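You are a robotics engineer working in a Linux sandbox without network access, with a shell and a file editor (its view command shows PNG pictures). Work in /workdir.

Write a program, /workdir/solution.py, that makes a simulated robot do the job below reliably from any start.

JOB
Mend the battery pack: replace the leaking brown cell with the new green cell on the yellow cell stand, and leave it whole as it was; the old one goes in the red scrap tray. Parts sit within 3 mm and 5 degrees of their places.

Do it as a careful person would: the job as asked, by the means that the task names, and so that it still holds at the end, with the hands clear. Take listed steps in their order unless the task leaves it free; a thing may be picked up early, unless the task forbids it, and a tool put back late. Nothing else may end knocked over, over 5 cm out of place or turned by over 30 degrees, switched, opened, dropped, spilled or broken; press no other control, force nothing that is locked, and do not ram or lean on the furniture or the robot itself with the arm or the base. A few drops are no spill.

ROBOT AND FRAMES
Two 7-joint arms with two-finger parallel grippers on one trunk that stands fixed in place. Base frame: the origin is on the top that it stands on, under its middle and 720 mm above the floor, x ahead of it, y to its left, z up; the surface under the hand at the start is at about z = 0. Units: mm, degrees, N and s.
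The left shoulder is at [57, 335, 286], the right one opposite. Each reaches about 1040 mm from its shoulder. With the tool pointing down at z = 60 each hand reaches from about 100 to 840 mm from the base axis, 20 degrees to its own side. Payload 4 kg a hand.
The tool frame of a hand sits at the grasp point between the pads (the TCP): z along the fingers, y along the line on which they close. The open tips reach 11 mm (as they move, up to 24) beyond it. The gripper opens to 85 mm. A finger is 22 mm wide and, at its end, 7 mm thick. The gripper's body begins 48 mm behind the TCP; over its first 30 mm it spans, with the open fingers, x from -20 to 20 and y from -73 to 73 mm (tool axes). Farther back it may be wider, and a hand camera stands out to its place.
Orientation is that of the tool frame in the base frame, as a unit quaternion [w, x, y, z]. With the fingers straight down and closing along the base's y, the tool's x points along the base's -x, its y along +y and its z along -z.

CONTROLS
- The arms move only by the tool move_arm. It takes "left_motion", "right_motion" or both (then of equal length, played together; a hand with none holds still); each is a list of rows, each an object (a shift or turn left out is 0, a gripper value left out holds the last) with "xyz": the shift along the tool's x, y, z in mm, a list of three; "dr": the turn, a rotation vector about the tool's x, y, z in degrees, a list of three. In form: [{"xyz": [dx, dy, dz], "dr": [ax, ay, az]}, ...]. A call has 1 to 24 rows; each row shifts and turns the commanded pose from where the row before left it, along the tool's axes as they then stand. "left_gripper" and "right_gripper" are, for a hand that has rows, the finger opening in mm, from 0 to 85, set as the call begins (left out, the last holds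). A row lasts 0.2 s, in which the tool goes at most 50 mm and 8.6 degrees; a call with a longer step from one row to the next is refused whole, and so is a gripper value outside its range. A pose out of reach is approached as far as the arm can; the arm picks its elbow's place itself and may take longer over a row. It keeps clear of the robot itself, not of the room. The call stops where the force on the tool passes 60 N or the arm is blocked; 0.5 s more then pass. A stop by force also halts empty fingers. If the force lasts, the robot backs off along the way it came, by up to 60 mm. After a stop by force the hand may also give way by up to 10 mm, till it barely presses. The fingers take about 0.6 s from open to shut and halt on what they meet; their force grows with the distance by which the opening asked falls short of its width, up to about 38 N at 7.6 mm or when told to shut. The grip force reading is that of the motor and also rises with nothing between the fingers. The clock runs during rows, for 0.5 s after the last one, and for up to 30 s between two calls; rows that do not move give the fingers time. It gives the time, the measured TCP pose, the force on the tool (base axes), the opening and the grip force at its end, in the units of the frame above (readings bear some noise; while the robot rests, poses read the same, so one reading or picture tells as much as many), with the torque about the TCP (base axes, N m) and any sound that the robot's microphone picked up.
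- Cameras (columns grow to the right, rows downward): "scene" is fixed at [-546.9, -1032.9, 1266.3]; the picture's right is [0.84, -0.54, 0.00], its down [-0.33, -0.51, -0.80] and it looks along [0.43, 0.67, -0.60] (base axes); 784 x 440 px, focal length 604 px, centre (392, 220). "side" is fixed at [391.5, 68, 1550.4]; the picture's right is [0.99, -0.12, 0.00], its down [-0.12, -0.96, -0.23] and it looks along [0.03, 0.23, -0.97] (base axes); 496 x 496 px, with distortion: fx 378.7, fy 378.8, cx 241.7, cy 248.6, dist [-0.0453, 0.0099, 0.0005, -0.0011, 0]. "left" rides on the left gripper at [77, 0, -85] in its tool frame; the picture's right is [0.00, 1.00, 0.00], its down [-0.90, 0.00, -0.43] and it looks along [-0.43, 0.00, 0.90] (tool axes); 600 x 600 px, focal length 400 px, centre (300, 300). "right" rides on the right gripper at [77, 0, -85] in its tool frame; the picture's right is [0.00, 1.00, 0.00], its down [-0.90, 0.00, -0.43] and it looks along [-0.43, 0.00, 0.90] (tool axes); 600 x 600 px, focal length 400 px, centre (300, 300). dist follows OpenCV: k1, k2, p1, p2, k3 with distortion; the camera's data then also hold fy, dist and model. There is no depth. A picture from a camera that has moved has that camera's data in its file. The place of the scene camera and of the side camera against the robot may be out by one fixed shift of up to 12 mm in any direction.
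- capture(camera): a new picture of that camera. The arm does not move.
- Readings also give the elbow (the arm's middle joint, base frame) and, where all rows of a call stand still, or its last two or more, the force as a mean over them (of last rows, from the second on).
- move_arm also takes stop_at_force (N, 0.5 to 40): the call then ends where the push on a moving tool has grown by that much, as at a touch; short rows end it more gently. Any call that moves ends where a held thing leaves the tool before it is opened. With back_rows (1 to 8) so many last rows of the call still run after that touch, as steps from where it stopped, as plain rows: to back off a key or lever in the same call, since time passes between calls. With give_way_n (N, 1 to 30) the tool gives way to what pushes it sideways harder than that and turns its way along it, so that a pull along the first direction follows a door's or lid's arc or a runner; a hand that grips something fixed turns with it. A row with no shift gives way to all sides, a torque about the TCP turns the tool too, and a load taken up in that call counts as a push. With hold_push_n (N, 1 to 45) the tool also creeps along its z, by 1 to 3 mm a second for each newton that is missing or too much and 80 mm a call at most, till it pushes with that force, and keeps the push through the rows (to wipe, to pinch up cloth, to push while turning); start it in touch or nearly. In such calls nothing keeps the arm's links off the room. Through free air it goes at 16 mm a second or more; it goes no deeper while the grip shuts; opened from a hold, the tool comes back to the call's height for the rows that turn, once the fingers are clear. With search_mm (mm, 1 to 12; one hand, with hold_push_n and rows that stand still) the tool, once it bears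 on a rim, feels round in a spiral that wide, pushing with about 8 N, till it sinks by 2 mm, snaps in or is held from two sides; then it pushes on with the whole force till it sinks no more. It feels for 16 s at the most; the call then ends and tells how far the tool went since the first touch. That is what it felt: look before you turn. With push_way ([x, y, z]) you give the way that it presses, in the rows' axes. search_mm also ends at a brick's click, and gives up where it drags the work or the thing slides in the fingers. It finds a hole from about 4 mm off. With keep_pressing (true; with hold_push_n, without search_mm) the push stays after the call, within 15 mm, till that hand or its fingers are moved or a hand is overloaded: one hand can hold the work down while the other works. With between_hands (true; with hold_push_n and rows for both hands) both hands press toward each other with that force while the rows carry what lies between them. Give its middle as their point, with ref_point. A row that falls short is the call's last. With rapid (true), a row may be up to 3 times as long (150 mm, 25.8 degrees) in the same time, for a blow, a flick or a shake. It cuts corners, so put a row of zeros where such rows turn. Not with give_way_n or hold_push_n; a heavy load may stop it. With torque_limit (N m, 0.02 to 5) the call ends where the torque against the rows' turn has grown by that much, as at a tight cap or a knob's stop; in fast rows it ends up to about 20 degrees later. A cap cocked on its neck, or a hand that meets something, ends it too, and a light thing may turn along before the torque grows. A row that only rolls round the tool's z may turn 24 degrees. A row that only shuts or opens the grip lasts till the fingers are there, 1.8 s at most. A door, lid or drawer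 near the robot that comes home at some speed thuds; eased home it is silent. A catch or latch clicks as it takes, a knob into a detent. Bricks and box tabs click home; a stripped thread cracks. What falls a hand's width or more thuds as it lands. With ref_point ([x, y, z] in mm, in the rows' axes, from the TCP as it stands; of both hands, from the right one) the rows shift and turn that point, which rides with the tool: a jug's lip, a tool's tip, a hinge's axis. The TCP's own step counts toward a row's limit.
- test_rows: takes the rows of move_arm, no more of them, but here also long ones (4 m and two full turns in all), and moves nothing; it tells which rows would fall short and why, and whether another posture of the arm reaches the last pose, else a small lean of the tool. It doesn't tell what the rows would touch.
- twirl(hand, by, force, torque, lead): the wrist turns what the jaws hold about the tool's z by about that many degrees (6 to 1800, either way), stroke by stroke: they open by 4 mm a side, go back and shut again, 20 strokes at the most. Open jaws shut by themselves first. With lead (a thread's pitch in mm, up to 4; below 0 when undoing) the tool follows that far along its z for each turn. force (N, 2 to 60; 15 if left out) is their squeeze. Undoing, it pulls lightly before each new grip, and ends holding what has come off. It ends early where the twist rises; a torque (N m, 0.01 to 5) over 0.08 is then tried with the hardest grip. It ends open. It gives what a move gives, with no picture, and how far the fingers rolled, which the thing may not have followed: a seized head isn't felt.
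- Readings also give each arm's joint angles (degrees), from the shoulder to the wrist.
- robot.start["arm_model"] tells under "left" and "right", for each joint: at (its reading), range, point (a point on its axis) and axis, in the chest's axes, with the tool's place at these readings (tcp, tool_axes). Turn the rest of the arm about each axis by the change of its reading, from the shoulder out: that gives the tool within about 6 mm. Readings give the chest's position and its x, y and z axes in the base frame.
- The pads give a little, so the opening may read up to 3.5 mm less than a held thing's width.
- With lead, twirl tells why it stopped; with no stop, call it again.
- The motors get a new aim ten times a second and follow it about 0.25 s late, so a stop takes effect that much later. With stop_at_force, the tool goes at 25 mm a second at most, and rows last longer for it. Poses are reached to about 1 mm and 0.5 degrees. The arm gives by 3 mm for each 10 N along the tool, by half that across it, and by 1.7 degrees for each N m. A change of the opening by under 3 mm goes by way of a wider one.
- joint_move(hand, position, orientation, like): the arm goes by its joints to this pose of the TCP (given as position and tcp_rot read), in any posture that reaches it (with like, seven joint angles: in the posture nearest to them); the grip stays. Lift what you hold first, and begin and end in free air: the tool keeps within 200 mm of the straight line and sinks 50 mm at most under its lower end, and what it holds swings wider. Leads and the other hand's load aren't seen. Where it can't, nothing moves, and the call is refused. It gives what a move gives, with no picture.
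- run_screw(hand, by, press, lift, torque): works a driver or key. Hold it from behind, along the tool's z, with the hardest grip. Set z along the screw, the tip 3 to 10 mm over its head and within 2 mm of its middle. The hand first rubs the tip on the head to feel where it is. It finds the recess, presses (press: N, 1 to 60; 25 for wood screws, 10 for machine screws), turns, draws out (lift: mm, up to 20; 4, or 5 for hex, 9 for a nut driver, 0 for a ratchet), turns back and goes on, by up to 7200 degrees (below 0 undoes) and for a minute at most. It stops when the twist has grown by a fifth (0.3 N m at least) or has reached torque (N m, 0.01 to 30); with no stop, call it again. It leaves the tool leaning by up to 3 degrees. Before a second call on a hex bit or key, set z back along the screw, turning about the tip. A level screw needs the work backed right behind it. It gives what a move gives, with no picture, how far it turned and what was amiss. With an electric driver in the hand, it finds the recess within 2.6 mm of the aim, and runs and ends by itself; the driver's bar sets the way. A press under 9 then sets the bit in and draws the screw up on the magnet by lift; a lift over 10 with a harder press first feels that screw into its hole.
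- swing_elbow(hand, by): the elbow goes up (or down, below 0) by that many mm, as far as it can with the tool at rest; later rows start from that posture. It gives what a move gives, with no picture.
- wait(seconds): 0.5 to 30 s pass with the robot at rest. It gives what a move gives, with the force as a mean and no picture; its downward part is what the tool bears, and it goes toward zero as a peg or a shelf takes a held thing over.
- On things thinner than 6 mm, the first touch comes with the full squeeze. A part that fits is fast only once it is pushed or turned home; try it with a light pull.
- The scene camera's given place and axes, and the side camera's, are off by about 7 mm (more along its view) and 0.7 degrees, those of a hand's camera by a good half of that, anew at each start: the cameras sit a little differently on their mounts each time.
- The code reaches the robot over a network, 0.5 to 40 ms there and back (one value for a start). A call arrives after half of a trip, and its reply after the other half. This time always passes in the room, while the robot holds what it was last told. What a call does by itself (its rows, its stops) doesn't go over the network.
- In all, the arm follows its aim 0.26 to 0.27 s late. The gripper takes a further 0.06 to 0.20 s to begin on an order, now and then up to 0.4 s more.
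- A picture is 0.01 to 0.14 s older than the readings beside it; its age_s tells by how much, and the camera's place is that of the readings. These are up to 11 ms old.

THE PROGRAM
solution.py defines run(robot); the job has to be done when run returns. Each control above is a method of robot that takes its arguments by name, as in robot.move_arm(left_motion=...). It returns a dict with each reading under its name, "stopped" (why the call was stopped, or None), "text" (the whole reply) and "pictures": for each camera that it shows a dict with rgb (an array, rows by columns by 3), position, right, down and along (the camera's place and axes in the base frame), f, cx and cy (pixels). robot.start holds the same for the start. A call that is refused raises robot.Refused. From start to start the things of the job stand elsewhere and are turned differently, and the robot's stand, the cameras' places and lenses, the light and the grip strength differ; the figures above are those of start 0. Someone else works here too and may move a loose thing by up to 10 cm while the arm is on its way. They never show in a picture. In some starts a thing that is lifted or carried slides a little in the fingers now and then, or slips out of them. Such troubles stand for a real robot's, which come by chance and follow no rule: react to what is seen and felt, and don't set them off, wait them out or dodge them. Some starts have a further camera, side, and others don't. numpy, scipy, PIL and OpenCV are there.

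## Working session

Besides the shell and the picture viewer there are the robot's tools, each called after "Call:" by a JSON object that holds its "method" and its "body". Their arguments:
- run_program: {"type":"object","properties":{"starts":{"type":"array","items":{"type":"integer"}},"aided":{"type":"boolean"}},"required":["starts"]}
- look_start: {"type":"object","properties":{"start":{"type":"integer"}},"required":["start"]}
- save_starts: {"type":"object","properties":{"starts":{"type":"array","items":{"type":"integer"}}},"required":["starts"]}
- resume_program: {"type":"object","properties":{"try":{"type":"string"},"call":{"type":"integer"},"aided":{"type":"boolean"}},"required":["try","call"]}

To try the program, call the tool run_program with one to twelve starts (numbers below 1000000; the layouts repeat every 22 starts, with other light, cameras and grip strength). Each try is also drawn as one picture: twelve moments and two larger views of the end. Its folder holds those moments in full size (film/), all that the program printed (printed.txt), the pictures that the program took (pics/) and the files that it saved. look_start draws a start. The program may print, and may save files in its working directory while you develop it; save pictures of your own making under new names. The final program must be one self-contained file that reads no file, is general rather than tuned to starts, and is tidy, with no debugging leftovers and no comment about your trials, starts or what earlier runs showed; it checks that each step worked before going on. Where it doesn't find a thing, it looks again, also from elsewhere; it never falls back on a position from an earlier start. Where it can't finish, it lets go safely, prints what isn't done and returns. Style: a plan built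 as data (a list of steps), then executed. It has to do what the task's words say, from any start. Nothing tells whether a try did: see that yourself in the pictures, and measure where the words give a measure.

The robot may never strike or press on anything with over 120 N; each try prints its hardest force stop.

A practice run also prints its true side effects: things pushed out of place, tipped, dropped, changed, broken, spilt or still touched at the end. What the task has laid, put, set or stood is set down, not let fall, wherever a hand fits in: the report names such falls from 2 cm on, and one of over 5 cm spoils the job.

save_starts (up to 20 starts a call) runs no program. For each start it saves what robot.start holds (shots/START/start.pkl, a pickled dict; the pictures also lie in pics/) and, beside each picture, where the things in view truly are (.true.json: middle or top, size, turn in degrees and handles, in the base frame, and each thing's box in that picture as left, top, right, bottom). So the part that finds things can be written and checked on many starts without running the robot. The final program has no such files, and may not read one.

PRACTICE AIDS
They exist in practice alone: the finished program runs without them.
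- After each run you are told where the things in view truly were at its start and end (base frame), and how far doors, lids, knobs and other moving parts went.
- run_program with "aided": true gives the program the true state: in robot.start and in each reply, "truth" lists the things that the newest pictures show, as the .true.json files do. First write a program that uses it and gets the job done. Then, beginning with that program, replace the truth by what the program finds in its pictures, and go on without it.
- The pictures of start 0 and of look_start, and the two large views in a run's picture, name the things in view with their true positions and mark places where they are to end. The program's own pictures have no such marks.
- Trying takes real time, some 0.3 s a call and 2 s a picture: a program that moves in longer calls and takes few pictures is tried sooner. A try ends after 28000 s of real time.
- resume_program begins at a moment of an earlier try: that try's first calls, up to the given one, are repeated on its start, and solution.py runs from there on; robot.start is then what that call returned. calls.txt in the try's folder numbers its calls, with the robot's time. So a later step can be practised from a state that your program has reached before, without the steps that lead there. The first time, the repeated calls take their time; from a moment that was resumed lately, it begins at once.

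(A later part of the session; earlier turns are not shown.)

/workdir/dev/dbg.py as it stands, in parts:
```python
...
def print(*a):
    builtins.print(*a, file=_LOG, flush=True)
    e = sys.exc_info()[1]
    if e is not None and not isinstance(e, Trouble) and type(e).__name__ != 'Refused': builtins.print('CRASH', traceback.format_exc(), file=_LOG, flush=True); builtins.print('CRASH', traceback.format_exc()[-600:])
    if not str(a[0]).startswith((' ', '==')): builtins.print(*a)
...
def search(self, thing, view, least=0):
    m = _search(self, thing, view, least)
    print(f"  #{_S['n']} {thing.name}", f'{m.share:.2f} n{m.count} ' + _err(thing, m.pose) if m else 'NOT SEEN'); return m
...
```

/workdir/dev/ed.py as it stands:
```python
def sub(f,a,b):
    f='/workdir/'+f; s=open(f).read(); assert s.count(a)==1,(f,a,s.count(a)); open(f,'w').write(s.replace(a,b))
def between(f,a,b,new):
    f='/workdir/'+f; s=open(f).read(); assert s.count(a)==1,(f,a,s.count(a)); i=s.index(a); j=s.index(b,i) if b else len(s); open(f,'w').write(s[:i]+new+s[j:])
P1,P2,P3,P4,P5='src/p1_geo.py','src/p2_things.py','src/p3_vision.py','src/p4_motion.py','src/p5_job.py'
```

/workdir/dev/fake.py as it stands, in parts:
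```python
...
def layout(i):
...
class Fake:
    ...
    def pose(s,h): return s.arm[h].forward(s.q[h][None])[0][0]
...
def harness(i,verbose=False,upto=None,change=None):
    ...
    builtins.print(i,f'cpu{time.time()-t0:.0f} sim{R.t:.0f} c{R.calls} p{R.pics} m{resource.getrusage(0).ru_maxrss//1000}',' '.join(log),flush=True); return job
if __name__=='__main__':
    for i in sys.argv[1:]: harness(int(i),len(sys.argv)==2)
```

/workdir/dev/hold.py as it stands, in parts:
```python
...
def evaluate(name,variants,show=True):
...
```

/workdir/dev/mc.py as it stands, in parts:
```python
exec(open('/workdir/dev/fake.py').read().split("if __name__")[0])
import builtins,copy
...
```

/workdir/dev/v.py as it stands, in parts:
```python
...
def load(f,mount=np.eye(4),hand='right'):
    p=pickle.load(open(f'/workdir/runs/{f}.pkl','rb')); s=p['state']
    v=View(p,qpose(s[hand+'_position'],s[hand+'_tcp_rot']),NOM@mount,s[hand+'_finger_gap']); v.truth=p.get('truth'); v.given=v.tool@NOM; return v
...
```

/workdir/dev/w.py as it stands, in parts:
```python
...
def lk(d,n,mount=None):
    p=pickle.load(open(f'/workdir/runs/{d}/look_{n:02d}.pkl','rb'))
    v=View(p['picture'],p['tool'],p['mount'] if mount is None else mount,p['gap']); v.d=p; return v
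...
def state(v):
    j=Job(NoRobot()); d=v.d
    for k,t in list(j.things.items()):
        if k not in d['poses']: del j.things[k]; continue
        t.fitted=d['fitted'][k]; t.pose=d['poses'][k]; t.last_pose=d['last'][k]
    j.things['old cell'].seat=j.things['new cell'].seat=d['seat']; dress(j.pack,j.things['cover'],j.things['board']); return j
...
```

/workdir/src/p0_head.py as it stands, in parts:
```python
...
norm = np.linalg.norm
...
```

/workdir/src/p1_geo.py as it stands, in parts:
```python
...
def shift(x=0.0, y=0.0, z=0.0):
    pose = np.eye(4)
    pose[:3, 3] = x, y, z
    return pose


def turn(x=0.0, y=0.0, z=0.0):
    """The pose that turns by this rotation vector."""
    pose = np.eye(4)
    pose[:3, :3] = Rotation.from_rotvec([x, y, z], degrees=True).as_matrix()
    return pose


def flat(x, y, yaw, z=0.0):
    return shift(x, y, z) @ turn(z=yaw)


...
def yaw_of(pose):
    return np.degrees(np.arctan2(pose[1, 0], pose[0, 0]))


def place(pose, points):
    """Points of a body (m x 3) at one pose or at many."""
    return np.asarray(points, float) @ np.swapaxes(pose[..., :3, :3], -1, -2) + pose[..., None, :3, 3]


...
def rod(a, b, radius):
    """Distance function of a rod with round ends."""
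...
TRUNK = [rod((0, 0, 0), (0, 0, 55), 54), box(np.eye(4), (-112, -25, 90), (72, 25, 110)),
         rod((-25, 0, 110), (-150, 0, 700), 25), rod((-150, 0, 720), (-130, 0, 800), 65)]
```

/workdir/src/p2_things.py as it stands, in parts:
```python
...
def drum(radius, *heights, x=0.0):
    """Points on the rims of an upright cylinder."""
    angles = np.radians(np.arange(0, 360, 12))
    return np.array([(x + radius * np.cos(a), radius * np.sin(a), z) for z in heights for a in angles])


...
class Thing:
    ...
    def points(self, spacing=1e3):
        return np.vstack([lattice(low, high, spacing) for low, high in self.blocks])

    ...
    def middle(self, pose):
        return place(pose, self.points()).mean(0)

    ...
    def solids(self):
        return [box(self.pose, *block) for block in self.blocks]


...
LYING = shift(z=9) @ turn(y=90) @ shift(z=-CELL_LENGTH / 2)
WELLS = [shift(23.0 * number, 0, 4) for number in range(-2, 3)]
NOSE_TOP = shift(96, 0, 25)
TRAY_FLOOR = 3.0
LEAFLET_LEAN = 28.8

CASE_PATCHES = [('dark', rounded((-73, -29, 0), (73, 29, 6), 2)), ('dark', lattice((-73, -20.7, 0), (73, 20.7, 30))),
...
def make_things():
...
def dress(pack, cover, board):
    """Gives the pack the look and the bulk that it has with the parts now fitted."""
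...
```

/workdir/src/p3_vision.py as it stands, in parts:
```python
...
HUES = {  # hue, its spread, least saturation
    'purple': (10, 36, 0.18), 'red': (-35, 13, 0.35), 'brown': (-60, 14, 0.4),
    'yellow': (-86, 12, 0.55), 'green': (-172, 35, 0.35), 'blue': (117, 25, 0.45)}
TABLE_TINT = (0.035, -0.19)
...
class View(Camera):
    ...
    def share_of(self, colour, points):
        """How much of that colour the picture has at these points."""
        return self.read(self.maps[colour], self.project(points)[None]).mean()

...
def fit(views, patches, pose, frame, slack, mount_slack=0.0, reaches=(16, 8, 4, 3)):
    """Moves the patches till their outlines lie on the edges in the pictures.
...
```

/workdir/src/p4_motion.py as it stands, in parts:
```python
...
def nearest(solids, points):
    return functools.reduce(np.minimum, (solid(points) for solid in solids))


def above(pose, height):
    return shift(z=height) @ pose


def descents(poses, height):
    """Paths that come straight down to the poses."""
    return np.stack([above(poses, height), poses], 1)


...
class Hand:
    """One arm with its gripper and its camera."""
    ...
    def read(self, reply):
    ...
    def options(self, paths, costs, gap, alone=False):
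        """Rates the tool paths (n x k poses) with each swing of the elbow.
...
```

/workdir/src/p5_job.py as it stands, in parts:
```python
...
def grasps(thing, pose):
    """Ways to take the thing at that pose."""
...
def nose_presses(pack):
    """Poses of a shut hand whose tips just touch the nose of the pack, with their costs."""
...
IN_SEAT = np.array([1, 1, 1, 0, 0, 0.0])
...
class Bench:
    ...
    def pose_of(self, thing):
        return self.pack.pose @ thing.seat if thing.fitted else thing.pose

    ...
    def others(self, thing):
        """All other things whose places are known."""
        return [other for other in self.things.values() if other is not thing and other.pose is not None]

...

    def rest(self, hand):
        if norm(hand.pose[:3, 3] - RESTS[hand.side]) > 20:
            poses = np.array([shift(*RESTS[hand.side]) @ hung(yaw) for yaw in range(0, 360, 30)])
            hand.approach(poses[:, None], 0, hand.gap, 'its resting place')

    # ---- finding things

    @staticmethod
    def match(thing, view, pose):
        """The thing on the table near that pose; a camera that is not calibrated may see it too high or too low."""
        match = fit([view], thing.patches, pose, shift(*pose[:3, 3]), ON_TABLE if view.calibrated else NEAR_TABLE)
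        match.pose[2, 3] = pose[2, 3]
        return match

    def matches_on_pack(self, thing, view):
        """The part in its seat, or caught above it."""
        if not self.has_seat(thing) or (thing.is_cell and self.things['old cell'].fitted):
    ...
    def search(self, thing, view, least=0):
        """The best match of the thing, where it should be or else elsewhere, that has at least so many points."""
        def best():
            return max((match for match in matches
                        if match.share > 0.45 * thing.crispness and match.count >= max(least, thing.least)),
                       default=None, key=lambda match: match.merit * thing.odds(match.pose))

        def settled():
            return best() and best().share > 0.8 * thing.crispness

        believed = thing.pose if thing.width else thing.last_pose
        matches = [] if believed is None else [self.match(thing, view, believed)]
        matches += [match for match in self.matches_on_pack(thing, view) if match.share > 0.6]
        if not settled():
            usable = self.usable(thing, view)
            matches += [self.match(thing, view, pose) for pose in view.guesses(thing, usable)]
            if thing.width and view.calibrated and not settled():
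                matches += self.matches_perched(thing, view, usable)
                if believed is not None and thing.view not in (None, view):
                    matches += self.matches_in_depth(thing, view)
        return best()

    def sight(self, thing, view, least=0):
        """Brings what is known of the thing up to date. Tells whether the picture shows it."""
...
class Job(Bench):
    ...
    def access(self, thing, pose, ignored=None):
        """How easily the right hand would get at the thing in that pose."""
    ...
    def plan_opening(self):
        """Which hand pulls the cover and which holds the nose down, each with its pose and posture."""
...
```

```bash
cd /workdir && cat dev/idx.py; python3 dev/idx.py; cat > dev/t.py <<'E'
exec(open('/workdir/dev/hold.py').read().split("if __name__")[0])
import sys
HUES['green']=eval(sys.argv[1])
_cases=cases
def cases(name): return [c for c in _cases(name) if int(c[0].split('/')[-2][:3])>=38]
evaluate('new cell',{'now':Hand.measure_hold})
E
(timeout 560 python3 dev/t.py "(-172,35,0.35)" > /tmp/a.txt 2>&1 & timeout 560 python3 dev/t.py "(-158,48,0.35)" > /tmp/b.txt 2>&1; wait); cut -c1-130 /tmp/a.txt | head -60; echo; cut -c1-130 /tmp/b.txt | head -60
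```

```text
# index of all aided looks (without the pictures)
import pickle,glob,os
f='/workdir/dev/idx.pkl'; I=pickle.load(open(f,'rb')) if os.path.exists(f) else {}
for p in sorted(glob.glob('/workdir/runs/0[2-9]*/look_*.pkl')):
    if p not in I:
        try: d=pickle.load(open(p,'rb'))
        except Exception: continue
        d.pop('picture'); I[p]=d
pickle.dump(I,open(f,'wb')); print(len(I))
import collections
print(collections.Counter((d.get('load'),bool(d.get('truth'))) for d in I.values() if 'poses' in d))
7566
Counter({(None, True): 5303, ('cover', True): 774, ('board', True): 616, ('new cell', True): 545, ('old cell', True): 326, (None, False): 2})
new cell 418
before   bad 40 rms [1.11, 2.17, 1.19] median [0.48, 0.3, 0.17]
now      bad 34 rms [1.15, 1.17, 1.17] median [0.49, 0.3, 0.19]
   038_start1133/look_24.pkl [0.3 7.5 0.1] [ 0.3 -0.1  0.1]
   038_start1135/look_23.pkl [ 2.3 -1.2  2.9] [ 0.5 -0.1  0.2]
   038_start1135/look_36.pkl [ 4.3  5.8 -1.4] [ 4.3  5.8 -1.4]
   038_start1135/look_37.pkl [ 3.5  6.4 -2.8] [ 3.5  6.4 -2.8]
   038_start1135/look_38.pkl [ 4.4  6.2 -2.9] [ 4.4  6.2 -2.9]
   038_start1135/look_39.pkl [ 3.4  5.3 -2.7] [ 3.4  5.3 -2.7]
   038_start1135/look_40.pkl [ 4.2  5.6 -2.7] [ 3.9  3.6 -2.7]
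   038_start1135/look_41.pkl [ 4.   5.7 -2.9] [ 3.8  3.6 -2.6]
   038_start1135/look_42.pkl [ 4.3  5.6 -2.8] [ 4.3  5.6 -2.8]
   038_start1138/look_33.pkl [ 0.2 -2.5  4. ] [ 1.8 -1.1 -1.4]
   044_start2262/look_23.pkl [1.9 0.8 3.4] [1.9 0.8 3.4]
   044_start2262/look_24.pkl [ 2.8  2.2 -4.8] [ 0.3  0.5 -0.2]
   044_start2265/look_35.pkl [ 0.2  0.4 -0.8] [ 2.1 -2.   2.5]
   044_start2268/look_28.pkl [ 0.5  0.1 -0.1] [ 1.7 -3.8 -7.1]
   044_start2268/look_29.pkl [ 2.4 -4.  -6.8] [ 2.4 -4.  -6.8]
   044_start2268/look_30.pkl [ 3.5 -2.  -6.8] [ 3.5 -2.  -6.8]
   045_start2265/look_56.pkl [ 2.1 -0.3 -0.1] [ 0.2  1.  -2. ]
   045_start2265/look_69.pkl [ 1.1 20.9  0.2] [1.  0.8 0.3]
   045_start2275/look_23.pkl [ 0.4 19.6  0.1] [0.4 0.7 0.1]
   046_start2278/look_28.pkl [ 1.2  2.3 -3.8] [ 1.2  2.3 -3.8]
   046_start2278/look_29.pkl [ 2.   1.2 -3.8] [ 2.   1.2 -3.8]
   048_start2287/look_23.pkl [ 1.7 21.4  0.1] [ 1.6 -1.6  0.2]
   054_start2306/look_23.pkl [ 1.2  9.5 -0.8] [ 1.2 -0.6  0.6]
   055_start2311/look_13.pkl [ 0.6 -0.   0.2] [ 3.3 -1.7  3.2]
   055_start2317/look_13.pkl [0.4 0.3 0.2] [ 3.4 -2.1  3.7]
   056_start2310/look_38.pkl [1.5 4.  6.1] [ 1.3 -0.6  0.1]
   056_start2311/look_12.pkl [0.3 0.  0.2] [ 3.3 -2.6  3.8]
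   056_start2311/look_13.pkl [ 3.6 -2.5 -3.9] [ 3.6 -2.5 -3.9]
   056_start2311/look_14.pkl [ 3.9 -2.4 -3.9] [ 3.9 -2.4 -3.9]
   056_start2311/look_15.pkl [ 4.1 -3.  -3.8] [ 0.5  0.2 -0.2]
   056_start2311/look_38.pkl [ 2.2 -4.3  0.1] [ 5.7 -3.6  5.6]
   056_start2311/look_39.pkl [ 4.7 -3.4 -5.8] [ 2.7 -9.9  1.5]
   056_start2313/look_35.pkl [ 1.9 -4.2  0.2] [ 4.2 -2.7  4.6]
   056_start2313/look_36.pkl [ 3.9 -2.7 -4.7] [ 0.5  0.5 -0.6]
   056_start2317/look_12.pkl [0.4 0.3 0.1] [ 4.1 -3.   3.6]
   056_start2317/look_13.pkl [ 3.2 -4.1 -3.8] [ 3.2 -4.1 -3.8]
   056_start2317/look_14.pkl [ 3.7 -4.1 -3.9] [ 3.7 -4.1 -3.9]
   056_start2317/look_15.pkl [ 4.2 -2.4 -4.7] [ 4.2 -2.4 -4.7]
   056_start2319/look_12.pkl [ 0.4 -0.6 -0.6] [ 2.3 -1.8  1.7]
   056_start2319/look_13.pkl [ 2.7 -1.5 -2.9] [ 2.7 -1.5 -2.9]
   056_start2319/look_14.pkl [ 2.2 -1.9 -2.9] [ 2.2 -1.9 -2.9]
   056_start2319/look_15.pkl [ 2.2 -1.8 -2.9] [ 0.3 -0.1 -0.1]
   056_start2319/look_38.pkl [2.8 0.1 4. ] [2.8 0.1 4. ]
   056_start2319/look_39.pkl [ 2.5 -0.8 -4.8] [ 0.4 -0.3  0.1]
   056_start2320/look_12.pkl [ 0.4 -0.2 -0.7] [ 4.  -2.6  3. ]
   056_start2320/look_13.pkl [ 3.9 -2.7 -3.8] [ 3.9 -2.7 -3.8]
   056_start2320/look_14.pkl [ 3.6 -2.9 -3.8] [ 3.6 -2.9 -3.8]
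   056_start2320/look_15.pkl [ 4.2 -2.4 -3.9] [ 4.2 -2.4 -3.9]

new cell 418
before   bad 40 rms [1.11, 2.17, 1.19] median [0.48, 0.3, 0.17]
now      bad 15 rms [0.84, 1.04, 0.82] median [0.46, 0.3, 0.17]
   038_start1133/look_24.pkl [0.3 7.5 0.1] [ 0.3 -0.1  0.1]
   038_start1135/look_23.pkl [ 2.3 -1.2  2.9] [ 0.5 -0.1  0.2]
   038_start1135/look_36.pkl [ 4.3  5.8 -1.4] [ 4.3  5.8 -1.4]
   038_start1135/look_37.pkl [ 3.5  6.4 -2.8] [ 3.5  6.4 -2.8]
   038_start1135/look_38.pkl [ 4.4  6.2 -2.9] [ 4.4  6.2 -2.9]
   038_start1135/look_39.pkl [ 3.4  5.3 -2.7] [ 3.4  5.3 -2.7]
   038_start1135/look_40.pkl [ 4.2  5.6 -2.7] [ 3.9  3.6 -2.7]
   038_start1135/look_41.pkl [ 4.   5.7 -2.9] [ 3.8  3.6 -2.6]
   038_start1135/look_42.pkl [ 4.3  5.6 -2.8] [ 4.3  5.6 -2.8]
   038_start1138/look_33.pkl [ 0.2 -2.5  4. ] [ 0.7 -0.7 -0.9]
   044_start2262/look_23.pkl [1.9 0.8 3.4] [ 0.3 -0.2  0.1]
   044_start2262/look_24.pkl [ 2.8  2.2 -4.8] [ 0.3  0.5 -0.2]
   044_start2268/look_28.pkl [ 0.5  0.1 -0.1] [ 1.7 -3.8 -7.1]
   044_start2268/look_29.pkl [ 2.4 -4.  -6.8] [ 2.4 -4.  -6.8]
   044_start2268/look_30.pkl [ 3.5 -2.  -6.8] [ 3.5 -2.  -6.8]
   045_start2265/look_56.pkl [ 2.1 -0.3 -0.1] [ 0.2  1.  -2. ]
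   045_start2265/look_69.pkl [ 1.1 20.9  0.2] [1.  0.8 0.3]
   045_start2275/look_23.pkl [ 0.4 19.6  0.1] [0.4 0.7 0.1]
   046_start2278/look_28.pkl [ 1.2  2.3 -3.8] [ 1.2  2.3 -3.8]
   046_start2278/look_29.pkl [ 2.   1.2 -3.8] [ 2.   1.2 -3.8]
   048_start2287/look_23.pkl [ 1.7 21.4  0.1] [ 1.6 -1.6  0.2]
   054_start2306/look_23.pkl [ 1.2  9.5 -0.8] [ 1.2 -0.7  0.7]
   056_start2310/look_38.pkl [1.5 4.  6.1] [ 1.4 -0.6  0.4]
   056_start2311/look_13.pkl [ 3.6 -2.5 -3.9] [ 0.3  0.9 -0.2]
   056_start2311/look_14.pkl [ 3.9 -2.4 -3.9] [ 0.4  0.6 -0.1]
   056_start2311/look_15.pkl [ 4.1 -3.  -3.8] [ 0.6  0.  -0.2]
   056_start2311/look_38.pkl [ 2.2 -4.3  0.1] [ 2.2 -4.3  0.1]
   056_start2311/look_39.pkl [ 4.7 -3.4 -5.8] [ 2.3 -8.4  1.2]
   056_start2313/look_35.pkl [ 1.9 -4.2  0.2] [ 1.9 -4.2  0.2]
   056_start2313/look_36.pkl [ 3.9 -2.7 -4.7] [ 0.5  0.5 -0.6]
   056_start2317/look_13.pkl [ 3.2 -4.1 -3.8] [ 0.5 -1.  -0.1]
   056_start2317/look_14.pkl [ 3.7 -4.1 -3.9] [ 0.2 -0.8 -0.1]
   056_start2317/look_15.pkl [ 4.2 -2.4 -4.7] [ 0.2 -0.4 -0.1]
   056_start2319/look_13.pkl [ 2.7 -1.5 -2.9] [ 0.5  0.1 -0.3]
   056_start2319/look_14.pkl [ 2.2 -1.9 -2.9] [ 0.5 -0.2 -0.4]
   056_start2319/look_15.pkl [ 2.2 -1.8 -2.9] [ 0.4 -0.3 -0.2]
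   056_start2319/look_38.pkl [2.8 0.1 4. ] [ 0.5 -0.5 -0. ]
   056_start2319/look_39.pkl [ 2.5 -0.8 -4.8] [ 0.4 -0.3  0.1]
   056_start2320/look_13.pkl [ 3.9 -2.7 -3.8] [ 0.7 -0.3  0.1]
   056_start2320/look_14.pkl [ 3.6 -2.9 -3.8] [ 0.2 -0.3  0. ]
   056_start2320/look_15.pkl [ 4.2 -2.4 -3.9] [ 0.9 -0.3  0.3]
```

```bash
cd /workdir && cat > dev/t.py <<'E'
import sys
src=open('/workdir/dev/evalcell.py').read()
a,b=src.split('\n',1); exec(a); HUES['green']=eval(sys.argv[1]); exec(b)
# greenness margins
I=pickle.load(open('/workdir/dev/idx.pkl','rb')); G=[];B=[]
for p,d in I.items():
    if 'poses' not in d or d.get('load') or not d.get('truth') or d['fitted']['cover'] or d['fitted']['board'] or not d['fitted']['old cell'] or d['seat'] is not None or d['poses']['pack'] is None: continue
    if d['poses']['board'] is None or int(p.split('/')[-2][:3])<38: continue
    v=lk(*p.split('/')[-2:-1],int(p.split('_')[-1][:-4])); j=state(v)
    if norm(v.pose[:3,3]-j.pack.pose[:3,3])>290 or not j.sight(j.pack,v): continue
    rims=[place(j.pack.pose@w,drum(8.4,64.5)) for w in WELLS]
    g=np.sort([v.share_of('green',r)-v.share_of('brown',r) for r in rims]); G.append(g[1]); B.append(g[0])
G,B=np.array(G),np.array(B); print(len(G),'green min',np.sort(G)[:6].round(2).tolist(),'brown max',np.sort(B)[-6:].round(2).tolist(),'margin',np.sort(G-B)[:6].round(2).tolist())
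E
(timeout 570 python3 dev/t.py "(-172,35,0.35)" > /tmp/a.txt 2>&1 & timeout 570 python3 dev/t.py "(-158,48,0.35)" > /tmp/b.txt 2>&1; wait); cut -c1-200 /tmp/a.txt | grep -v " miss " | head -20; echo; cut -c1-200 /tmp/b.txt | grep -v " miss " | head -20
```

```text
Counter({'ok': 271, 'low': np.int64(35), 'miss': 14})
Traceback (most recent call last):
  File "/workdir/dev/t.py", line 7, in <module>
    if 'poses' not in d or d.get('load') or not d.get('truth') or d['fitted']['cover'] or d['fitted']['board'] or not d['fitted']['old cell'] or d['seat'] is not None or d['poses']['pack'] is None: co
                                                                  ~^^^^^^^^^^
KeyError: 'fitted'

Counter({'ok': 277, 'low': np.int64(40), 'miss': 8})
Traceback (most recent call last):
  File "/workdir/dev/t.py", line 7, in <module>
    if 'poses' not in d or d.get('load') or not d.get('truth') or d['fitted']['cover'] or d['fitted']['board'] or not d['fitted']['old cell'] or d['seat'] is not None or d['poses']['pack'] is None: co
                                                                  ~^^^^^^^^^^
KeyError: 'fitted'
```

```bash
cd /workdir && sed -i "s/if 'poses' not in d/if 'fitted' not in d/; s/; exec(b)$//" dev/t.py && (timeout 570 python3 dev/t.py "(-172,35,0.35)" > /tmp/a.txt 2>&1 & timeout 570 python3 dev/t.py "(-158,48,0.35)" > /tmp/b.txt 2>&1; wait); cut -c1-250 /tmp/a.txt /tmp/b.txt
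python3 - <<'E'
import sys; sys.path.insert(0,'dev')
from ed import *
sub(P3,"'green': (-172, 35, 0.35)","'green': (-158, 48, 0.35)")
sub(P2,"TRAY_FLOOR = 3.0\n","TRAY_FLOOR = 3.0\nIN_STAND, SOCKET_DEPTH = shift(z=4), 16\n")
sub(P5,'''    @staticmethod
    def matches_perched(''','''    def matches_in_stand(self, thing, view):
        """A cell in the socket of the stand, which hides its foot."""
        seats = [other.pose @ IN_STAND for other in self.others(thing) if thing.is_cell and other.name == 'stand']
        socket = [(None, drum(13, 0, SOCKET_DEPTH))]
        return [fit([view], thing.patches + socket, seat, seat, IN_SEAT * (3, 3, 0, 0, 0, 0)) for seat in seats]

    @staticmethod
    def matches_perched(''')
sub(P5,'''        matches += [match for match in self.matches_on_pack(thing, view) if match.share > 0.6]
''','''        matches += [match for match in self.matches_on_pack(thing, view) + self.matches_in_stand(thing, view)
                    if match.share > 0.6]
''')
E
cat > dev/t0.py <<'E'
exec(open('/workdir/dev/w.py').read())
for d,ns in [('055_start2315',(14,21,34,35)),('056_start2310',(13,20,36,37)),('056_start2311',(16,23,36,37)),('056_start2313',(13,20,33,34)),('056_start2319',(16,23,36,37))]:
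    for n in ns:
        v=lk(d,n); v.calibrated=v.d['calibrated']; j=state(v); t=j.things['new cell']
        if j.things['stand'].pose is None: j.sight(j.things['stand'],v)
        tr=min([x for x in v.d['truth'] if x['name']=='green cell'],key=lambda t:norm(np.array(t['centre'][:2])-(180,-125)))
        m=j.search(t,v); s=j.matches_in_stand(t,v)[0]
        print(d,n,'best',t.middle(m.pose)-tr['centre'],f'{m.share:.2f} n{m.count} tilt {np.degrees(np.arccos(min(1,m.pose[2,2]))):.0f}','| stand',t.middle(s.pose)-tr['centre'],f'{s.share:.2f} n{s.count}')
E
python3 dev/t0.py
```

```text
116 green min [0.0, 0.0, 0.0, 0.4699999988079071, 0.5199999809265137, 0.5299999713897705] brown max [-0.18000000715255737, -0.12999999523162842, -0.11999999731779099, -0.10000000149011612, 0.0, 0.0] margin [0.0, 0.0, 0.3100000023841858, 0.73000001907
116 green min [0.0, 0.0, 0.0, 0.4699999988079071, 0.5199999809265137, 0.5299999713897705] brown max [-0.18000000715255737, -0.12999999523162842, -0.11999999731779099, -0.10000000149011612, 0.0, 0.0] margin [0.0, 0.0, 0.3100000023841858, 0.73000001907
055_start2315 14 best [ 5.3 -8.6 -4.5] 0.56 n20 tilt 0 | stand [ 0.6 -2.  -0.5] 0.65 n13
055_start2315 21 best [ 0.4  0.6 -0.5] 0.84 n41 tilt 0 | stand [ 0.4  0.6 -0.5] 0.84 n41
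055_start2315 34 best [ 1.4 -0.3  4.4] 0.79 n76 tilt 10 | stand [-0.3  0.3 -0.5] 0.81 n51
055_start2315 35 best [ 0.4 -0.9  3.9] 0.83 n90 tilt 9 | stand [-0.2  0.6 -0.5] 0.82 n61
056_start2310 13 best [-1.7 -5.5 -4.5] 0.64 n23 tilt 0 | stand [-3.2 -3.3 -0.5] 0.59 n13
056_start2310 20 best [ 0.1  0.2 -4.5] 0.96 n46 tilt 0 | stand [ 0.2 -0.6 -0.5] 1.00 n20
056_start2310 36 best [ 2.  -1.4 -4.5] 0.71 n60 tilt 0 | stand [-0.3 -0.6 -0.5] 0.85 n41
056_start2310 37 best [-0.1 -0.1 -0.5] 0.81 n52 tilt 0 | stand [-0.1 -0.1 -0.5] 0.81 n52
056_start2311 16 best [ 5.3  4.5 -4.5] 0.62 n21 tilt 0 | stand [ 3.9  6.4 -0.5] 0.80 n16
056_start2311 23 best [-0.1 -0.1  4.6] 0.81 n76 tilt 9 | stand [ 0.6 -0.4 -0.5] 0.84 n52
056_start2311 36 best [ 0.5 -0.2 -4.5] 1.00 n38 tilt 0 | stand [ 0.1 -0.1 -0.5] 1.00 n18
056_start2311 37 best [ 1.1  1.4 -4.5] 0.78 n56 tilt 0 | stand [ 0.1  0.2 -0.5] 1.00 n31
056_start2313 13 best [-1.2 -1.8 -0.5] 0.81 n17 tilt 0 | stand [-1.2 -1.8 -0.5] 0.81 n17
056_start2313 20 best [-0.9  0.3  4.4] 0.81 n79 tilt 10 | stand [ 0.  -1.  -0.5] 0.82 n53
056_start2313 33 best [-0.6  0.1 -4.5] 1.00 n37 tilt 0 | stand [-0.6 -0.3 -0.5] 1.00 n15
056_start2313 34 best [ 0.6  1.5 -4.5] 0.76 n54 tilt 0 | stand [-0.3  0.2 -0.5] 1.00 n30
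056_start2319 16 best [ 1.  -0.8 -0.5] 0.95 n20 tilt 0 | stand [ 1.  -0.8 -0.5] 0.95 n20
056_start2319 23 best [0.  0.4 5.9] 0.80 n77 tilt 10 | stand [-0.1  0.3 -0.5] 0.84 n52
056_start2319 36 best [-0.2  0.6 -4.5] 1.00 n38 tilt 0 | stand [-0.3  0.2 -0.5] 1.00 n16
056_start2319 37 best [-1.2  1.5 -4.5] 0.77 n57 tilt 0 | stand [-0.3  0.2 -0.5] 1.00 n33
```

```bash
cd /workdir && python3 - <<'E'
import sys; sys.path.insert(0,'dev')
from ed import *
sub(P5,'''        socket = [(None, drum(13, 0, SOCKET_DEPTH))]
        return [fit([view], thing.patches + socket, seat, seat, IN_SEAT * (3, 3, 0, 0, 0, 0)) for seat in seats]
''','''        patches = [(colour, points.clip((-99, -99, SOCKET_DEPTH))) for colour, points in thing.patches]
        return [fit([view], patches, seat, seat, IN_SEAT * (3, 3, 0, 0, 0, 0)) for seat in seats]
''')
E
python3 dev/t0.py
```

```text
055_start2315 14 best [ 0.4 -1.6 -0.5] 0.75 n24 tilt 0 | stand [ 0.4 -1.6 -0.5] 0.75 n24
055_start2315 21 best [ 0.5  0.6 -0.5] 0.78 n62 tilt 0 | stand [ 0.5  0.6 -0.5] 0.78 n62
055_start2315 34 best [-0.4  0.4 -0.5] 0.74 n67 tilt 0 | stand [-0.4  0.4 -0.5] 0.74 n67
055_start2315 35 best [ 0.4 -0.9  3.9] 0.83 n90 tilt 9 | stand [-0.2  0.6 -0.5] 0.75 n80
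056_start2310 13 best [-4.1 -1.9 -0.5] 0.76 n25 tilt 0 | stand [-4.1 -1.9 -0.5] 0.76 n25
056_start2310 20 best [ 0.1  0.2 -4.5] 0.96 n46 tilt 0 | stand [ 0.2 -0.6 -0.5] 1.00 n43
056_start2310 36 best [-0.3 -0.5 -0.5] 0.85 n66 tilt 0 | stand [-0.3 -0.5 -0.5] 0.85 n66
056_start2310 37 best [-0.1 -0.1 -0.5] 0.76 n74 tilt 0 | stand [-0.1 -0.1 -0.5] 0.76 n74
056_start2311 16 best [ 3.8  6.7 -0.5] 0.84 n27 tilt 0 | stand [ 3.8  6.7 -0.5] 0.84 n27
056_start2311 23 best [-0.1 -0.1  4.6] 0.81 n76 tilt 9 | stand [ 0.7 -0.4 -0.5] 0.74 n66
056_start2311 36 best [ 0.  -0.1 -0.5] 1.00 n39 tilt 0 | stand [ 0.  -0.1 -0.5] 1.00 n39
056_start2311 37 best [ 0.1  0.2 -0.5] 0.84 n57 tilt 0 | stand [ 0.1  0.2 -0.5] 0.84 n57
056_start2313 13 best [-1.5 -1.5 -0.5] 0.85 n28 tilt 0 | stand [-1.5 -1.5 -0.5] 0.85 n28
056_start2313 20 best [-0.9  0.3  4.4] 0.81 n79 tilt 10 | stand [ 0.2 -1.1 -0.5] 0.74 n68
056_start2313 33 best [-0.7 -0.3 -0.5] 1.00 n38 tilt 0 | stand [-0.7 -0.3 -0.5] 1.00 n38
056_start2313 34 best [-0.4  0.2 -0.5] 0.82 n55 tilt 0 | stand [-0.4  0.2 -0.5] 0.82 n55
056_start2319 16 best [ 1.  -0.6 -0.5] 0.94 n30 tilt 0 | stand [ 1.  -0.6 -0.5] 0.94 n30
056_start2319 23 best [0.  0.4 5.9] 0.80 n77 tilt 10 | stand [-0.   0.4 -0.5] 0.73 n66
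056_start2319 36 best [-0.2  0.2 -0.5] 1.00 n38 tilt 0 | stand [-0.2  0.2 -0.5] 1.00 n38
056_start2319 37 best [-0.2  0.3 -0.5] 0.85 n60 tilt 0 | stand [-0.2  0.3 -0.5] 0.85 n60
```

```bash
cd /workdir && for d in 12 14; do sed -i "s/IN_STAND, SOCKET_DEPTH = shift(z=4), .*/IN_STAND, SOCKET_DEPTH = shift(z=4), $d/" src/p2_things.py; echo depth $d; python3 dev/t0.py | cut -d' ' -f1-; done
```

```text
depth 12
055_start2315 14 best [ 0.8 -2.2 -0.5] 0.79 n26 tilt 0 | stand [ 0.8 -2.2 -0.5] 0.79 n26
055_start2315 21 best [ 0.5  0.6 -0.5] 0.88 n71 tilt 0 | stand [ 0.5  0.6 -0.5] 0.88 n71
055_start2315 34 best [ 0.4  0.1 -0.5] 0.81 n76 tilt 0 | stand [ 0.4  0.1 -0.5] 0.81 n76
055_start2315 35 best [-0.2  0.5 -0.5] 0.76 n85 tilt 0 | stand [-0.2  0.5 -0.5] 0.76 n85
056_start2310 13 best [-3.3 -3.1 -0.5] 0.74 n26 tilt 0 | stand [-3.3 -3.1 -0.5] 0.74 n26
056_start2310 20 best [ 0.2 -0.6 -0.5] 1.00 n45 tilt 0 | stand [ 0.2 -0.6 -0.5] 1.00 n45
056_start2310 36 best [-0.3 -0.5 -0.5] 0.79 n63 tilt 0 | stand [-0.3 -0.5 -0.5] 0.79 n63
056_start2310 37 best [-0.1 -0.1 -0.5] 0.86 n87 tilt 0 | stand [-0.1 -0.1 -0.5] 0.86 n87
056_start2311 16 best [ 4.2  6.3 -0.5] 0.85 n28 tilt 0 | stand [ 4.2  6.3 -0.5] 0.85 n28
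056_start2311 23 best [ 0.5 -0.3 -0.5] 0.88 n83 tilt 0 | stand [ 0.5 -0.3 -0.5] 0.88 n83
056_start2311 36 best [ 0.  -0.1 -0.5] 1.00 n39 tilt 0 | stand [ 0.  -0.1 -0.5] 1.00 n39
056_start2311 37 best [ 0.1  0.2 -0.5] 0.83 n58 tilt 0 | stand [ 0.1  0.2 -0.5] 0.83 n58
056_start2313 13 best [-1.1 -2.  -0.5] 0.86 n30 tilt 0 | stand [-1.1 -2.  -0.5] 0.86 n30
056_start2313 20 best [-0.1 -0.7 -0.5] 0.77 n73 tilt 0 | stand [-0.1 -0.7 -0.5] 0.77 n73
056_start2313 33 best [-0.7 -0.3 -0.5] 1.00 n38 tilt 0 | stand [-0.7 -0.3 -0.5] 1.00 n38
056_start2313 34 best [-0.4  0.2 -0.5] 0.80 n55 tilt 0 | stand [-0.4  0.2 -0.5] 0.80 n55
056_start2319 16 best [ 1.2 -0.8 -0.5] 0.94 n31 tilt 0 | stand [ 1.2 -0.8 -0.5] 0.94 n31
056_start2319 23 best [-0.2  0.3 -0.5] 0.82 n77 tilt 0 | stand [-0.2  0.3 -0.5] 0.82 n77
056_start2319 36 best [-0.2  0.2 -0.5] 1.00 n38 tilt 0 | stand [-0.2  0.2 -0.5] 1.00 n38
056_start2319 37 best [-0.2  0.3 -0.5] 0.79 n57 tilt 0 | stand [-0.2  0.3 -0.5] 0.79 n57
depth 14
055_start2315 14 best [ 0.6 -2.  -0.5] 0.76 n25 tilt 0 | stand [ 0.6 -2.  -0.5] 0.76 n25
055_start2315 21 best [ 0.5  0.6 -0.5] 0.78 n62 tilt 0 | stand [ 0.5  0.6 -0.5] 0.78 n62
055_start2315 34 best [-0.2  0.3 -0.5] 0.86 n79 tilt 0 | stand [-0.2  0.3 -0.5] 0.86 n79
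055_start2315 35 best [-0.2  0.7 -0.5] 0.85 n93 tilt 0 | stand [-0.2  0.7 -0.5] 0.85 n93
056_start2310 13 best [-3.5 -2.9 -0.5] 0.76 n25 tilt 0 | stand [-3.5 -2.9 -0.5] 0.76 n25
056_start2310 20 best [ 0.1  0.2 -4.5] 0.96 n46 tilt 0 | stand [ 0.2 -0.6 -0.5] 0.98 n44
056_start2310 36 best [-0.3 -0.5 -0.5] 0.77 n61 tilt 0 | stand [-0.3 -0.5 -0.5] 0.77 n61
056_start2310 37 best [-0.  -0.  -0.5] 0.81 n81 tilt 0 | stand [-0.  -0.  -0.5] 0.81 n81
056_start2311 16 best [ 4.   6.5 -0.5] 0.85 n28 tilt 0 | stand [ 4.   6.5 -0.5] 0.85 n28
056_start2311 23 best [ 0.8 -0.4 -0.5] 0.86 n78 tilt 0 | stand [ 0.8 -0.4 -0.5] 0.86 n78
056_start2311 36 best [ 0.  -0.1 -0.5] 1.00 n39 tilt 0 | stand [ 0.  -0.1 -0.5] 1.00 n39
056_start2311 37 best [ 0.1  0.2 -0.5] 0.83 n57 tilt 0 | stand [ 0.1  0.2 -0.5] 0.83 n57
056_start2313 13 best [-1.3 -1.8 -0.5] 0.88 n30 tilt 0 | stand [-1.3 -1.8 -0.5] 0.88 n30
056_start2313 20 best [ 0.1 -1.  -0.5] 0.86 n80 tilt 0 | stand [ 0.1 -1.  -0.5] 0.86 n80
056_start2313 33 best [-0.7 -0.3 -0.5] 1.00 n38 tilt 0 | stand [-0.7 -0.3 -0.5] 1.00 n38
056_start2313 34 best [-0.4  0.2 -0.5] 0.79 n54 tilt 0 | stand [-0.4  0.2 -0.5] 0.79 n54
056_start2319 16 best [ 1.  -0.6 -0.5] 0.97 n32 tilt 0 | stand [ 1.  -0.6 -0.5] 0.97 n32
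056_start2319 23 best [ 0.   0.4 -0.5] 0.89 n82 tilt 0 | stand [ 0.   0.4 -0.5] 0.89 n82
056_start2319 36 best [-0.2  0.2 -0.5] 1.00 n38 tilt 0 | stand [-0.2  0.2 -0.5] 1.00 n38
056_start2319 37 best [-0.2  0.3 -0.5] 0.80 n57 tilt 0 | stand [-0.2  0.3 -0.5] 0.80 n57
```

```bash
cd /workdir && sed -i "s/IN_STAND, SOCKET_DEPTH = shift(z=4), .*/IN_STAND = shift(z=4)\nHIDDEN_IN_STAND = 12/" src/p2_things.py && python3 - <<'E'
import sys; sys.path.insert(0,'dev')
from ed import *
between(P5,"    def matches_in_stand(","    @staticmethod\n    def matches_perched",'''    def matches_in_stand(self, thing, view):
        """The new cell in the socket of the stand, which hides its foot."""
        stand = self.things.get('stand')
        if thing.name != 'new cell' or stand is None or stand.pose is None:
            return []
        seat = stand.pose @ IN_STAND
        patches = [(colour, points.clip((-99, -99, HIDDEN_IN_STAND))) for colour, points in thing.patches]
        return [fit([view], patches, seat, seat, IN_SEAT * (3, 3, 0, 0, 0, 0))]

''')
E
python3 dev/t0.py | awk '{print $1,$2,$4,$5,$6,$7}' | tr '\n' ';'; echo
cat > dev/rlay.py <<'E'
exec(open('/workdir/dev/fake.py').read().split("if __name__=='__main__'")[0])
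import builtins
def gaps(P):
    T=make_things(); dress(T['pack'],T['cover'],T['board']); out={}
    for k in P: T[k].pose=P[k]
    fix={'trunk':TRUNK,'col':[rod((57,y,0),(57,y,286),55) for y in(335,-335)]}
    for a in ('pack','tray','new cell','stand'):
        pts=place(P[a],T[a].points(10))
        for b in P:
            if b!=a: out[a,b]=nearest(T[b].solids(),pts).min()
        for b in fix: out[a,b]=nearest(fix[b],pts).min()
    return out
G=[gaps(layout(i)) for i in range(22)]; LEAST={k:min(g[k] for g in G) for k in G[0]}
def scramble(seed):
    rng=np.random.default_rng(seed); U=rng.uniform
    def change(P):
        while True:
            P['pack']=flat(U(90,220),U(20,225),U(-190,10) if rng.random()<.8 else U(-180,180))
            P['leaflet']=flat(U(305,410),U(60,215),U(-20,14))@shift(x=-95.5)@turn(y=28.8)
            P['tray']=flat(60,-170,-90) if rng.random()<.7 else flat(U(90,300),U(-220,100),U(0,180))
            P['stand']=flat(180,-125,0) if rng.random()<.7 else flat(U(130,280),U(-180,-50),U(0,90))
            r=rng.random()
            P['new cell']=P['stand']@shift(z=4) if r<.15 else flat(U(90,330),U(-220,220),U(0,360))@(LYING if r>.8 else np.eye(4))
            g=gaps(P)
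            if all(g[k]>=min(LEAST[k],30)-4 or (r<.15 and set(k)=={'new cell','stand'}) for k in g):
                builtins.print('L',seed,*[f"{k.split()[0]} {P[k][0,3]:.0f},{P[k][1,3]:.0f}/{yaw_of(P[k]):.0f}" for k in P],'in' if r<.15 else 'lies' if r>.8 else '',end=' | '); return
    return change
if __name__=='__main__':
    if len(sys.argv)==1: builtins.print({k:round(v) for k,v in LEAST.items()})
    for s in map(int,sys.argv[1:]):
        os.environ['WELL']='3'; harness(s%22,change=scramble(s))
E
python3 dev/rlay.py; (nohup python3 dev/rlay.py $(seq 100 139) > /tmp/r1.txt 2>&1 &) ; (nohup python3 dev/rlay.py $(seq 140 179) > /tmp/r2.txt 2>&1 &); sleep 500; cat /tmp/r1.txt /tmp/r2.txt | wc -l
```

```text
055_start2315 14 [ 0.8 -2.2 -0.5];055_start2315 21 [ 0.5 0.6 -0.5];055_start2315 34 [ 0.4 0.1 -0.5];055_start2315 35 [-0.2 0.5 -0.5] 0.76;056_start2310 13 [-3.3 -3.1 -0.5] 0.74;056_start2310 20 [ 0.2 -0.6 -0.5];056_start2310 36 [-0.3 -0.5 -0.5] 0.79;056_start2310 37 [-0.1 -0.1 -0.5] 0.86;056_start2311 16 [ 4.2 6.3 -0.5];056_start2311 23 [ 0.5 -0.3 -0.5];056_start2311 36 [ 0. -0.1 -0.5];056_start2311 37 [ 0.1 0.2 -0.5];056_start2313 13 [-1.1 -2. -0.5] 0.86;056_start2313 20 [-0.1 -0.7 -0.5] 0.77;056_start2313 33 [-0.7 -0.3 -0.5] 1.00;056_start2313 34 [-0.4 0.2 -0.5] 0.80;056_start2319 16 [ 1.2 -0.8 -0.5];056_start2319 23 [-0.2 0.3 -0.5] 0.82;056_start2319 36 [-0.2 0.2 -0.5] 1.00;056_start2319 37 [-0.2 0.3 -0.5] 0.79;
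{('pack', 'tray'): 40, ('pack', 'stand'): 40, ('pack', 'leaflet'): 16, ('pack', 'new cell'): 32, ('pack', 'trunk'): 15, ('pack', 'col'): 19, ('tray', 'pack'): 40, ('tray', 'stand'): 21, ('tray', 'leaflet'): 77, ('tray', 'new cell'): 37, ('tray', 'trunk'): 35, ('tray', 'col'): 55, ('new cell', 'pack'): 32, ('new cell', 'tray'): 37, ('new cell', 'stand'): 2, ('new cell', 'leaflet'): 27, ('new cell', 'trunk'): 36, ('new cell', 'col'): 64, ('stand', 'pack'): 40, ('stand', 'tray'): 21, ('stand', 'leaflet'): 31, ('stand', 'new cell'): 2, ('stand', 'trunk'): 106, ('stand', 'col'): 150}
44
```

```bash
sleep 470; cd /workdir; cat /tmp/r1.txt /tmp/r2.txt | wc -l; cat /tmp/r1.txt /tmp/r2.txt | grep -E '!!|FAILED|LIMIT|Error' | cut -c1-420
```

```text
80
L 113 pack 99,51/-68 tray 60,-170/-90 stand 180,-125/0 leaflet 258,220/-3 new 207,50/103  | 3 cpu38 sim159 c75 p23 m316 hold44 l^cover:0 v365,-125l0t0h107 r^board:0 v140,175l0t0h114 !!put the leaking cell in the scrap tray: the old cell is hemmed in !!put the leaking cell in the scrap tray: the old cell is hemmed in !!put the leaking cell in the scrap tray: the old cell is hemmed in !!put the leaking cell in the scra
L 171 pack 103,176/-136 tray 60,-170/-90 stand 220,-150/72 leaflet 296,156/-7 new 164,-130/-37  | 17 cpu12 sim120 c48 p23 m350 !!take the cover off: the hands cannot both get at the pack !!take the cover off: the hands cannot both get at the pack !!take the cover off: the hands cannot both get at the pack !!take the cover off: the hands cannot both get at the pack !!take the cover off: the hands cannot both get at th
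```

```bash
cd /workdir && cat > dev/t.py <<'E'
import sys
exec(open('/workdir/dev/rlay.py').read().split("\nif __name__=='__main__'")[0])
j=harness(171%22,upto=4,change=scramble(171))
cover=j.things['cover']; ways=grasps(cover,j.pose_of(cover))
pulls=np.array([g.tools[0] for g in ways]); pc=np.array([g.cost for g in ways]); presses,prc=nose_presses(j.pack)
for h in (j.left,j.right):
    a=h.options(descents(pulls,62),pc,56,alone=True); b=h.options(descents(above(presses,8),20),prc,0,alone=True)
    builtins.print(h.side,'pulls',len(set(a[1])),a[0][:3],'presses',len(set(b[1])),b[0][:3])
    for n in list(dict.fromkeys(b[1]))[:8]: builtins.print('   press z',presses[n][:3,2].round(2).tolist(),'x',presses[n][:3,0].round(2).tolist())
builtins.print((j.pack.pose@NOSE_TOP)[:3,3])
E
python3 dev/t.py | cut -c1-200
cat > dev/t0.py <<'E'
import sys
exec(open('/workdir/dev/rlay.py').read().split("\nif __name__=='__main__'")[0])
# map of where the opening can be planned
j=harness(3,upto=4); j.things['new cell'].pose=flat(300,-250,0); j.things['leaflet'].pose=flat(385,140,-3)@shift(x=-95.5)@turn(y=28.8)
for yaw in map(int,sys.argv[1:]):
    builtins.print('yaw',yaw)
    for y in (220,180,140,100,60,30):
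        row=''
        for x in (95,115,135,160,200):
            j.pack.pose=flat(x,y,yaw); pts=place(j.pack.pose,j.pack.points(10))
            if nearest(j.fixtures+j.things['leaflet'].solids(),pts).min()<12: row+='  . '; continue
            try: j.plan_opening(); o='o'
            except Trouble: o='X'
            c=j.things['old cell']; c.seat=WELLS[3]
            row+=' '+o+('c' if j.access(c,j.pose_of(c),j.pack)>-100 else 'C')+' '
        builtins.print(f'{y:4}',row,flush=True)
E
(python3 dev/t0.py -175 -155 -135 -115 > /tmp/a.txt & python3 dev/t0.py -90 -65 -40 -15 > /tmp/b.txt; wait); paste <(tail -n +2 /tmp/a.txt | awk '{printf "%-30s\n",$0}') <(tail -n +2 /tmp/b.txt)
```

```text
L 171 pack 103,176/-136 tray 60,-170/-90 stand 220,-150/72 leaflet 296,156/-7 new 164,-130/-37  | 17 cpu1 sim33 c14 p8 m114 
left pulls 9 [38. 38. 36.] presses 9 [29. 28. 28.]
   press z [-0.08, 0.33, -0.94] x [0.72, 0.67, 0.17]
   press z [0.51, -0.14, -0.85] x [-0.17, 0.95, -0.26]
   press z [0.51, -0.14, -0.85] x [-0.84, -0.28, -0.46]
   press z [0.51, -0.14, -0.85] x [0.84, 0.28, 0.46]
   press z [0.03, 0.34, -0.94] x [0.58, 0.76, 0.3]
   press z [-0.19, 0.28, -0.94] x [0.83, 0.56, 0.0]
   press z [0.51, -0.14, -0.85] x [0.64, 0.72, 0.26]
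   press z [0.34, 0.03, -0.94] x [0.77, 0.56, 0.3]
right pulls 54 [50. 49. 49.] presses 18 [39. 38. 38.]
   press z [0.28, -0.2, -0.94] x [0.58, 0.81, -0.0]
   press z [0.33, -0.09, -0.94] x [0.69, 0.71, 0.17]
   press z [0.33, -0.09, -0.94] x [0.27, 0.96, -0.0]
   press z [0.43, -0.31, -0.85] x [0.58, 0.81, -0.0]
   press z [0.43, -0.31, -0.85] x [-0.58, -0.81, 0.0]
   press z [0.51, -0.14, -0.85] x [-0.84, -0.28, -0.46]
   press z [0.51, -0.14, -0.85] x [0.84, 0.28, 0.46]
   press z [0.51, -0.14, -0.85] x [0.64, 0.72, 0.26]
[ 35. 108.  25.]
yaw -175                      	yaw -90
 220  oC  oc  oc  oc   .      	 220   .   .   .  oc  oc 
 180  oc  oc  oc  oc   .      	 180  oc  oc  oc  oc  oc 
 140  oc  oc  oc  oc   .      	 140  oc  oc  oc  oc  oc 
 100  oc  oc  oc  oc   .      	 100   .  oc  oc  oc  oc 
  60   .   .   .   .   .      	  60   .  oc  oc  oc  oc 
  30   .   .   .   .   .      	  30   .  oC  oc  oc  oc 
yaw -155                      	yaw -65
 220  oc  oc  oc  oc   .      	 220   .   .   .  oc  oc 
 180  oc  oc  oc  oc   .      	 180  oc  oc  oc  oc  oc 
 140  oc  oc  oc  oc   .      	 140  oc  oc  oc  oc  oc 
 100   .   .   .  oc   .      	 100  oc  oc  oc  oc  oc 
  60   .   .   .   .   .      	  60  oC  oc  oc  oc  oc 
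  30   .   .   .   .   .      	  30   .  oc  oc  oc   . 
yaw -135                      	yaw -40
 220  Xc  Xc  oc  oc  oc      	 220   .   .   .  oc   . 
 180  Xc  oc  oc  oc  oc      	 180  oc  oc  oc  oc   . 
 140   .  oc  oc  oc  oc      	 140  oc  oc  oc  oc   . 
 100   .   .   .  oc   .      	 100  oc  oc  oc  oc   . 
  60   .   .   .  oc   .      	  60  oc  oc  oc  oc   . 
  30   .   .   .  oc   .      	  30   .   .  oc  oc   . 
yaw -115                      	yaw -15
 220   .  oc  oc  oc  oc      	 220  oc   .   .  oc   . 
 180  oc  oc  oc  oc  oc      	 180  oc  oc  oc  oc   . 
 140   .  oc  oc  oc  oc      	 140  oc  oc  oc  oc   . 
 100   .   .  oc  oc  oc      	 100  oc  oc  oc   .   . 
  60   .   .  oc  oc  oc      	  60   .   .  oc   .   . 
  30   .   .  oc  oc  oc      	  30   .   .   .   .   . 
```

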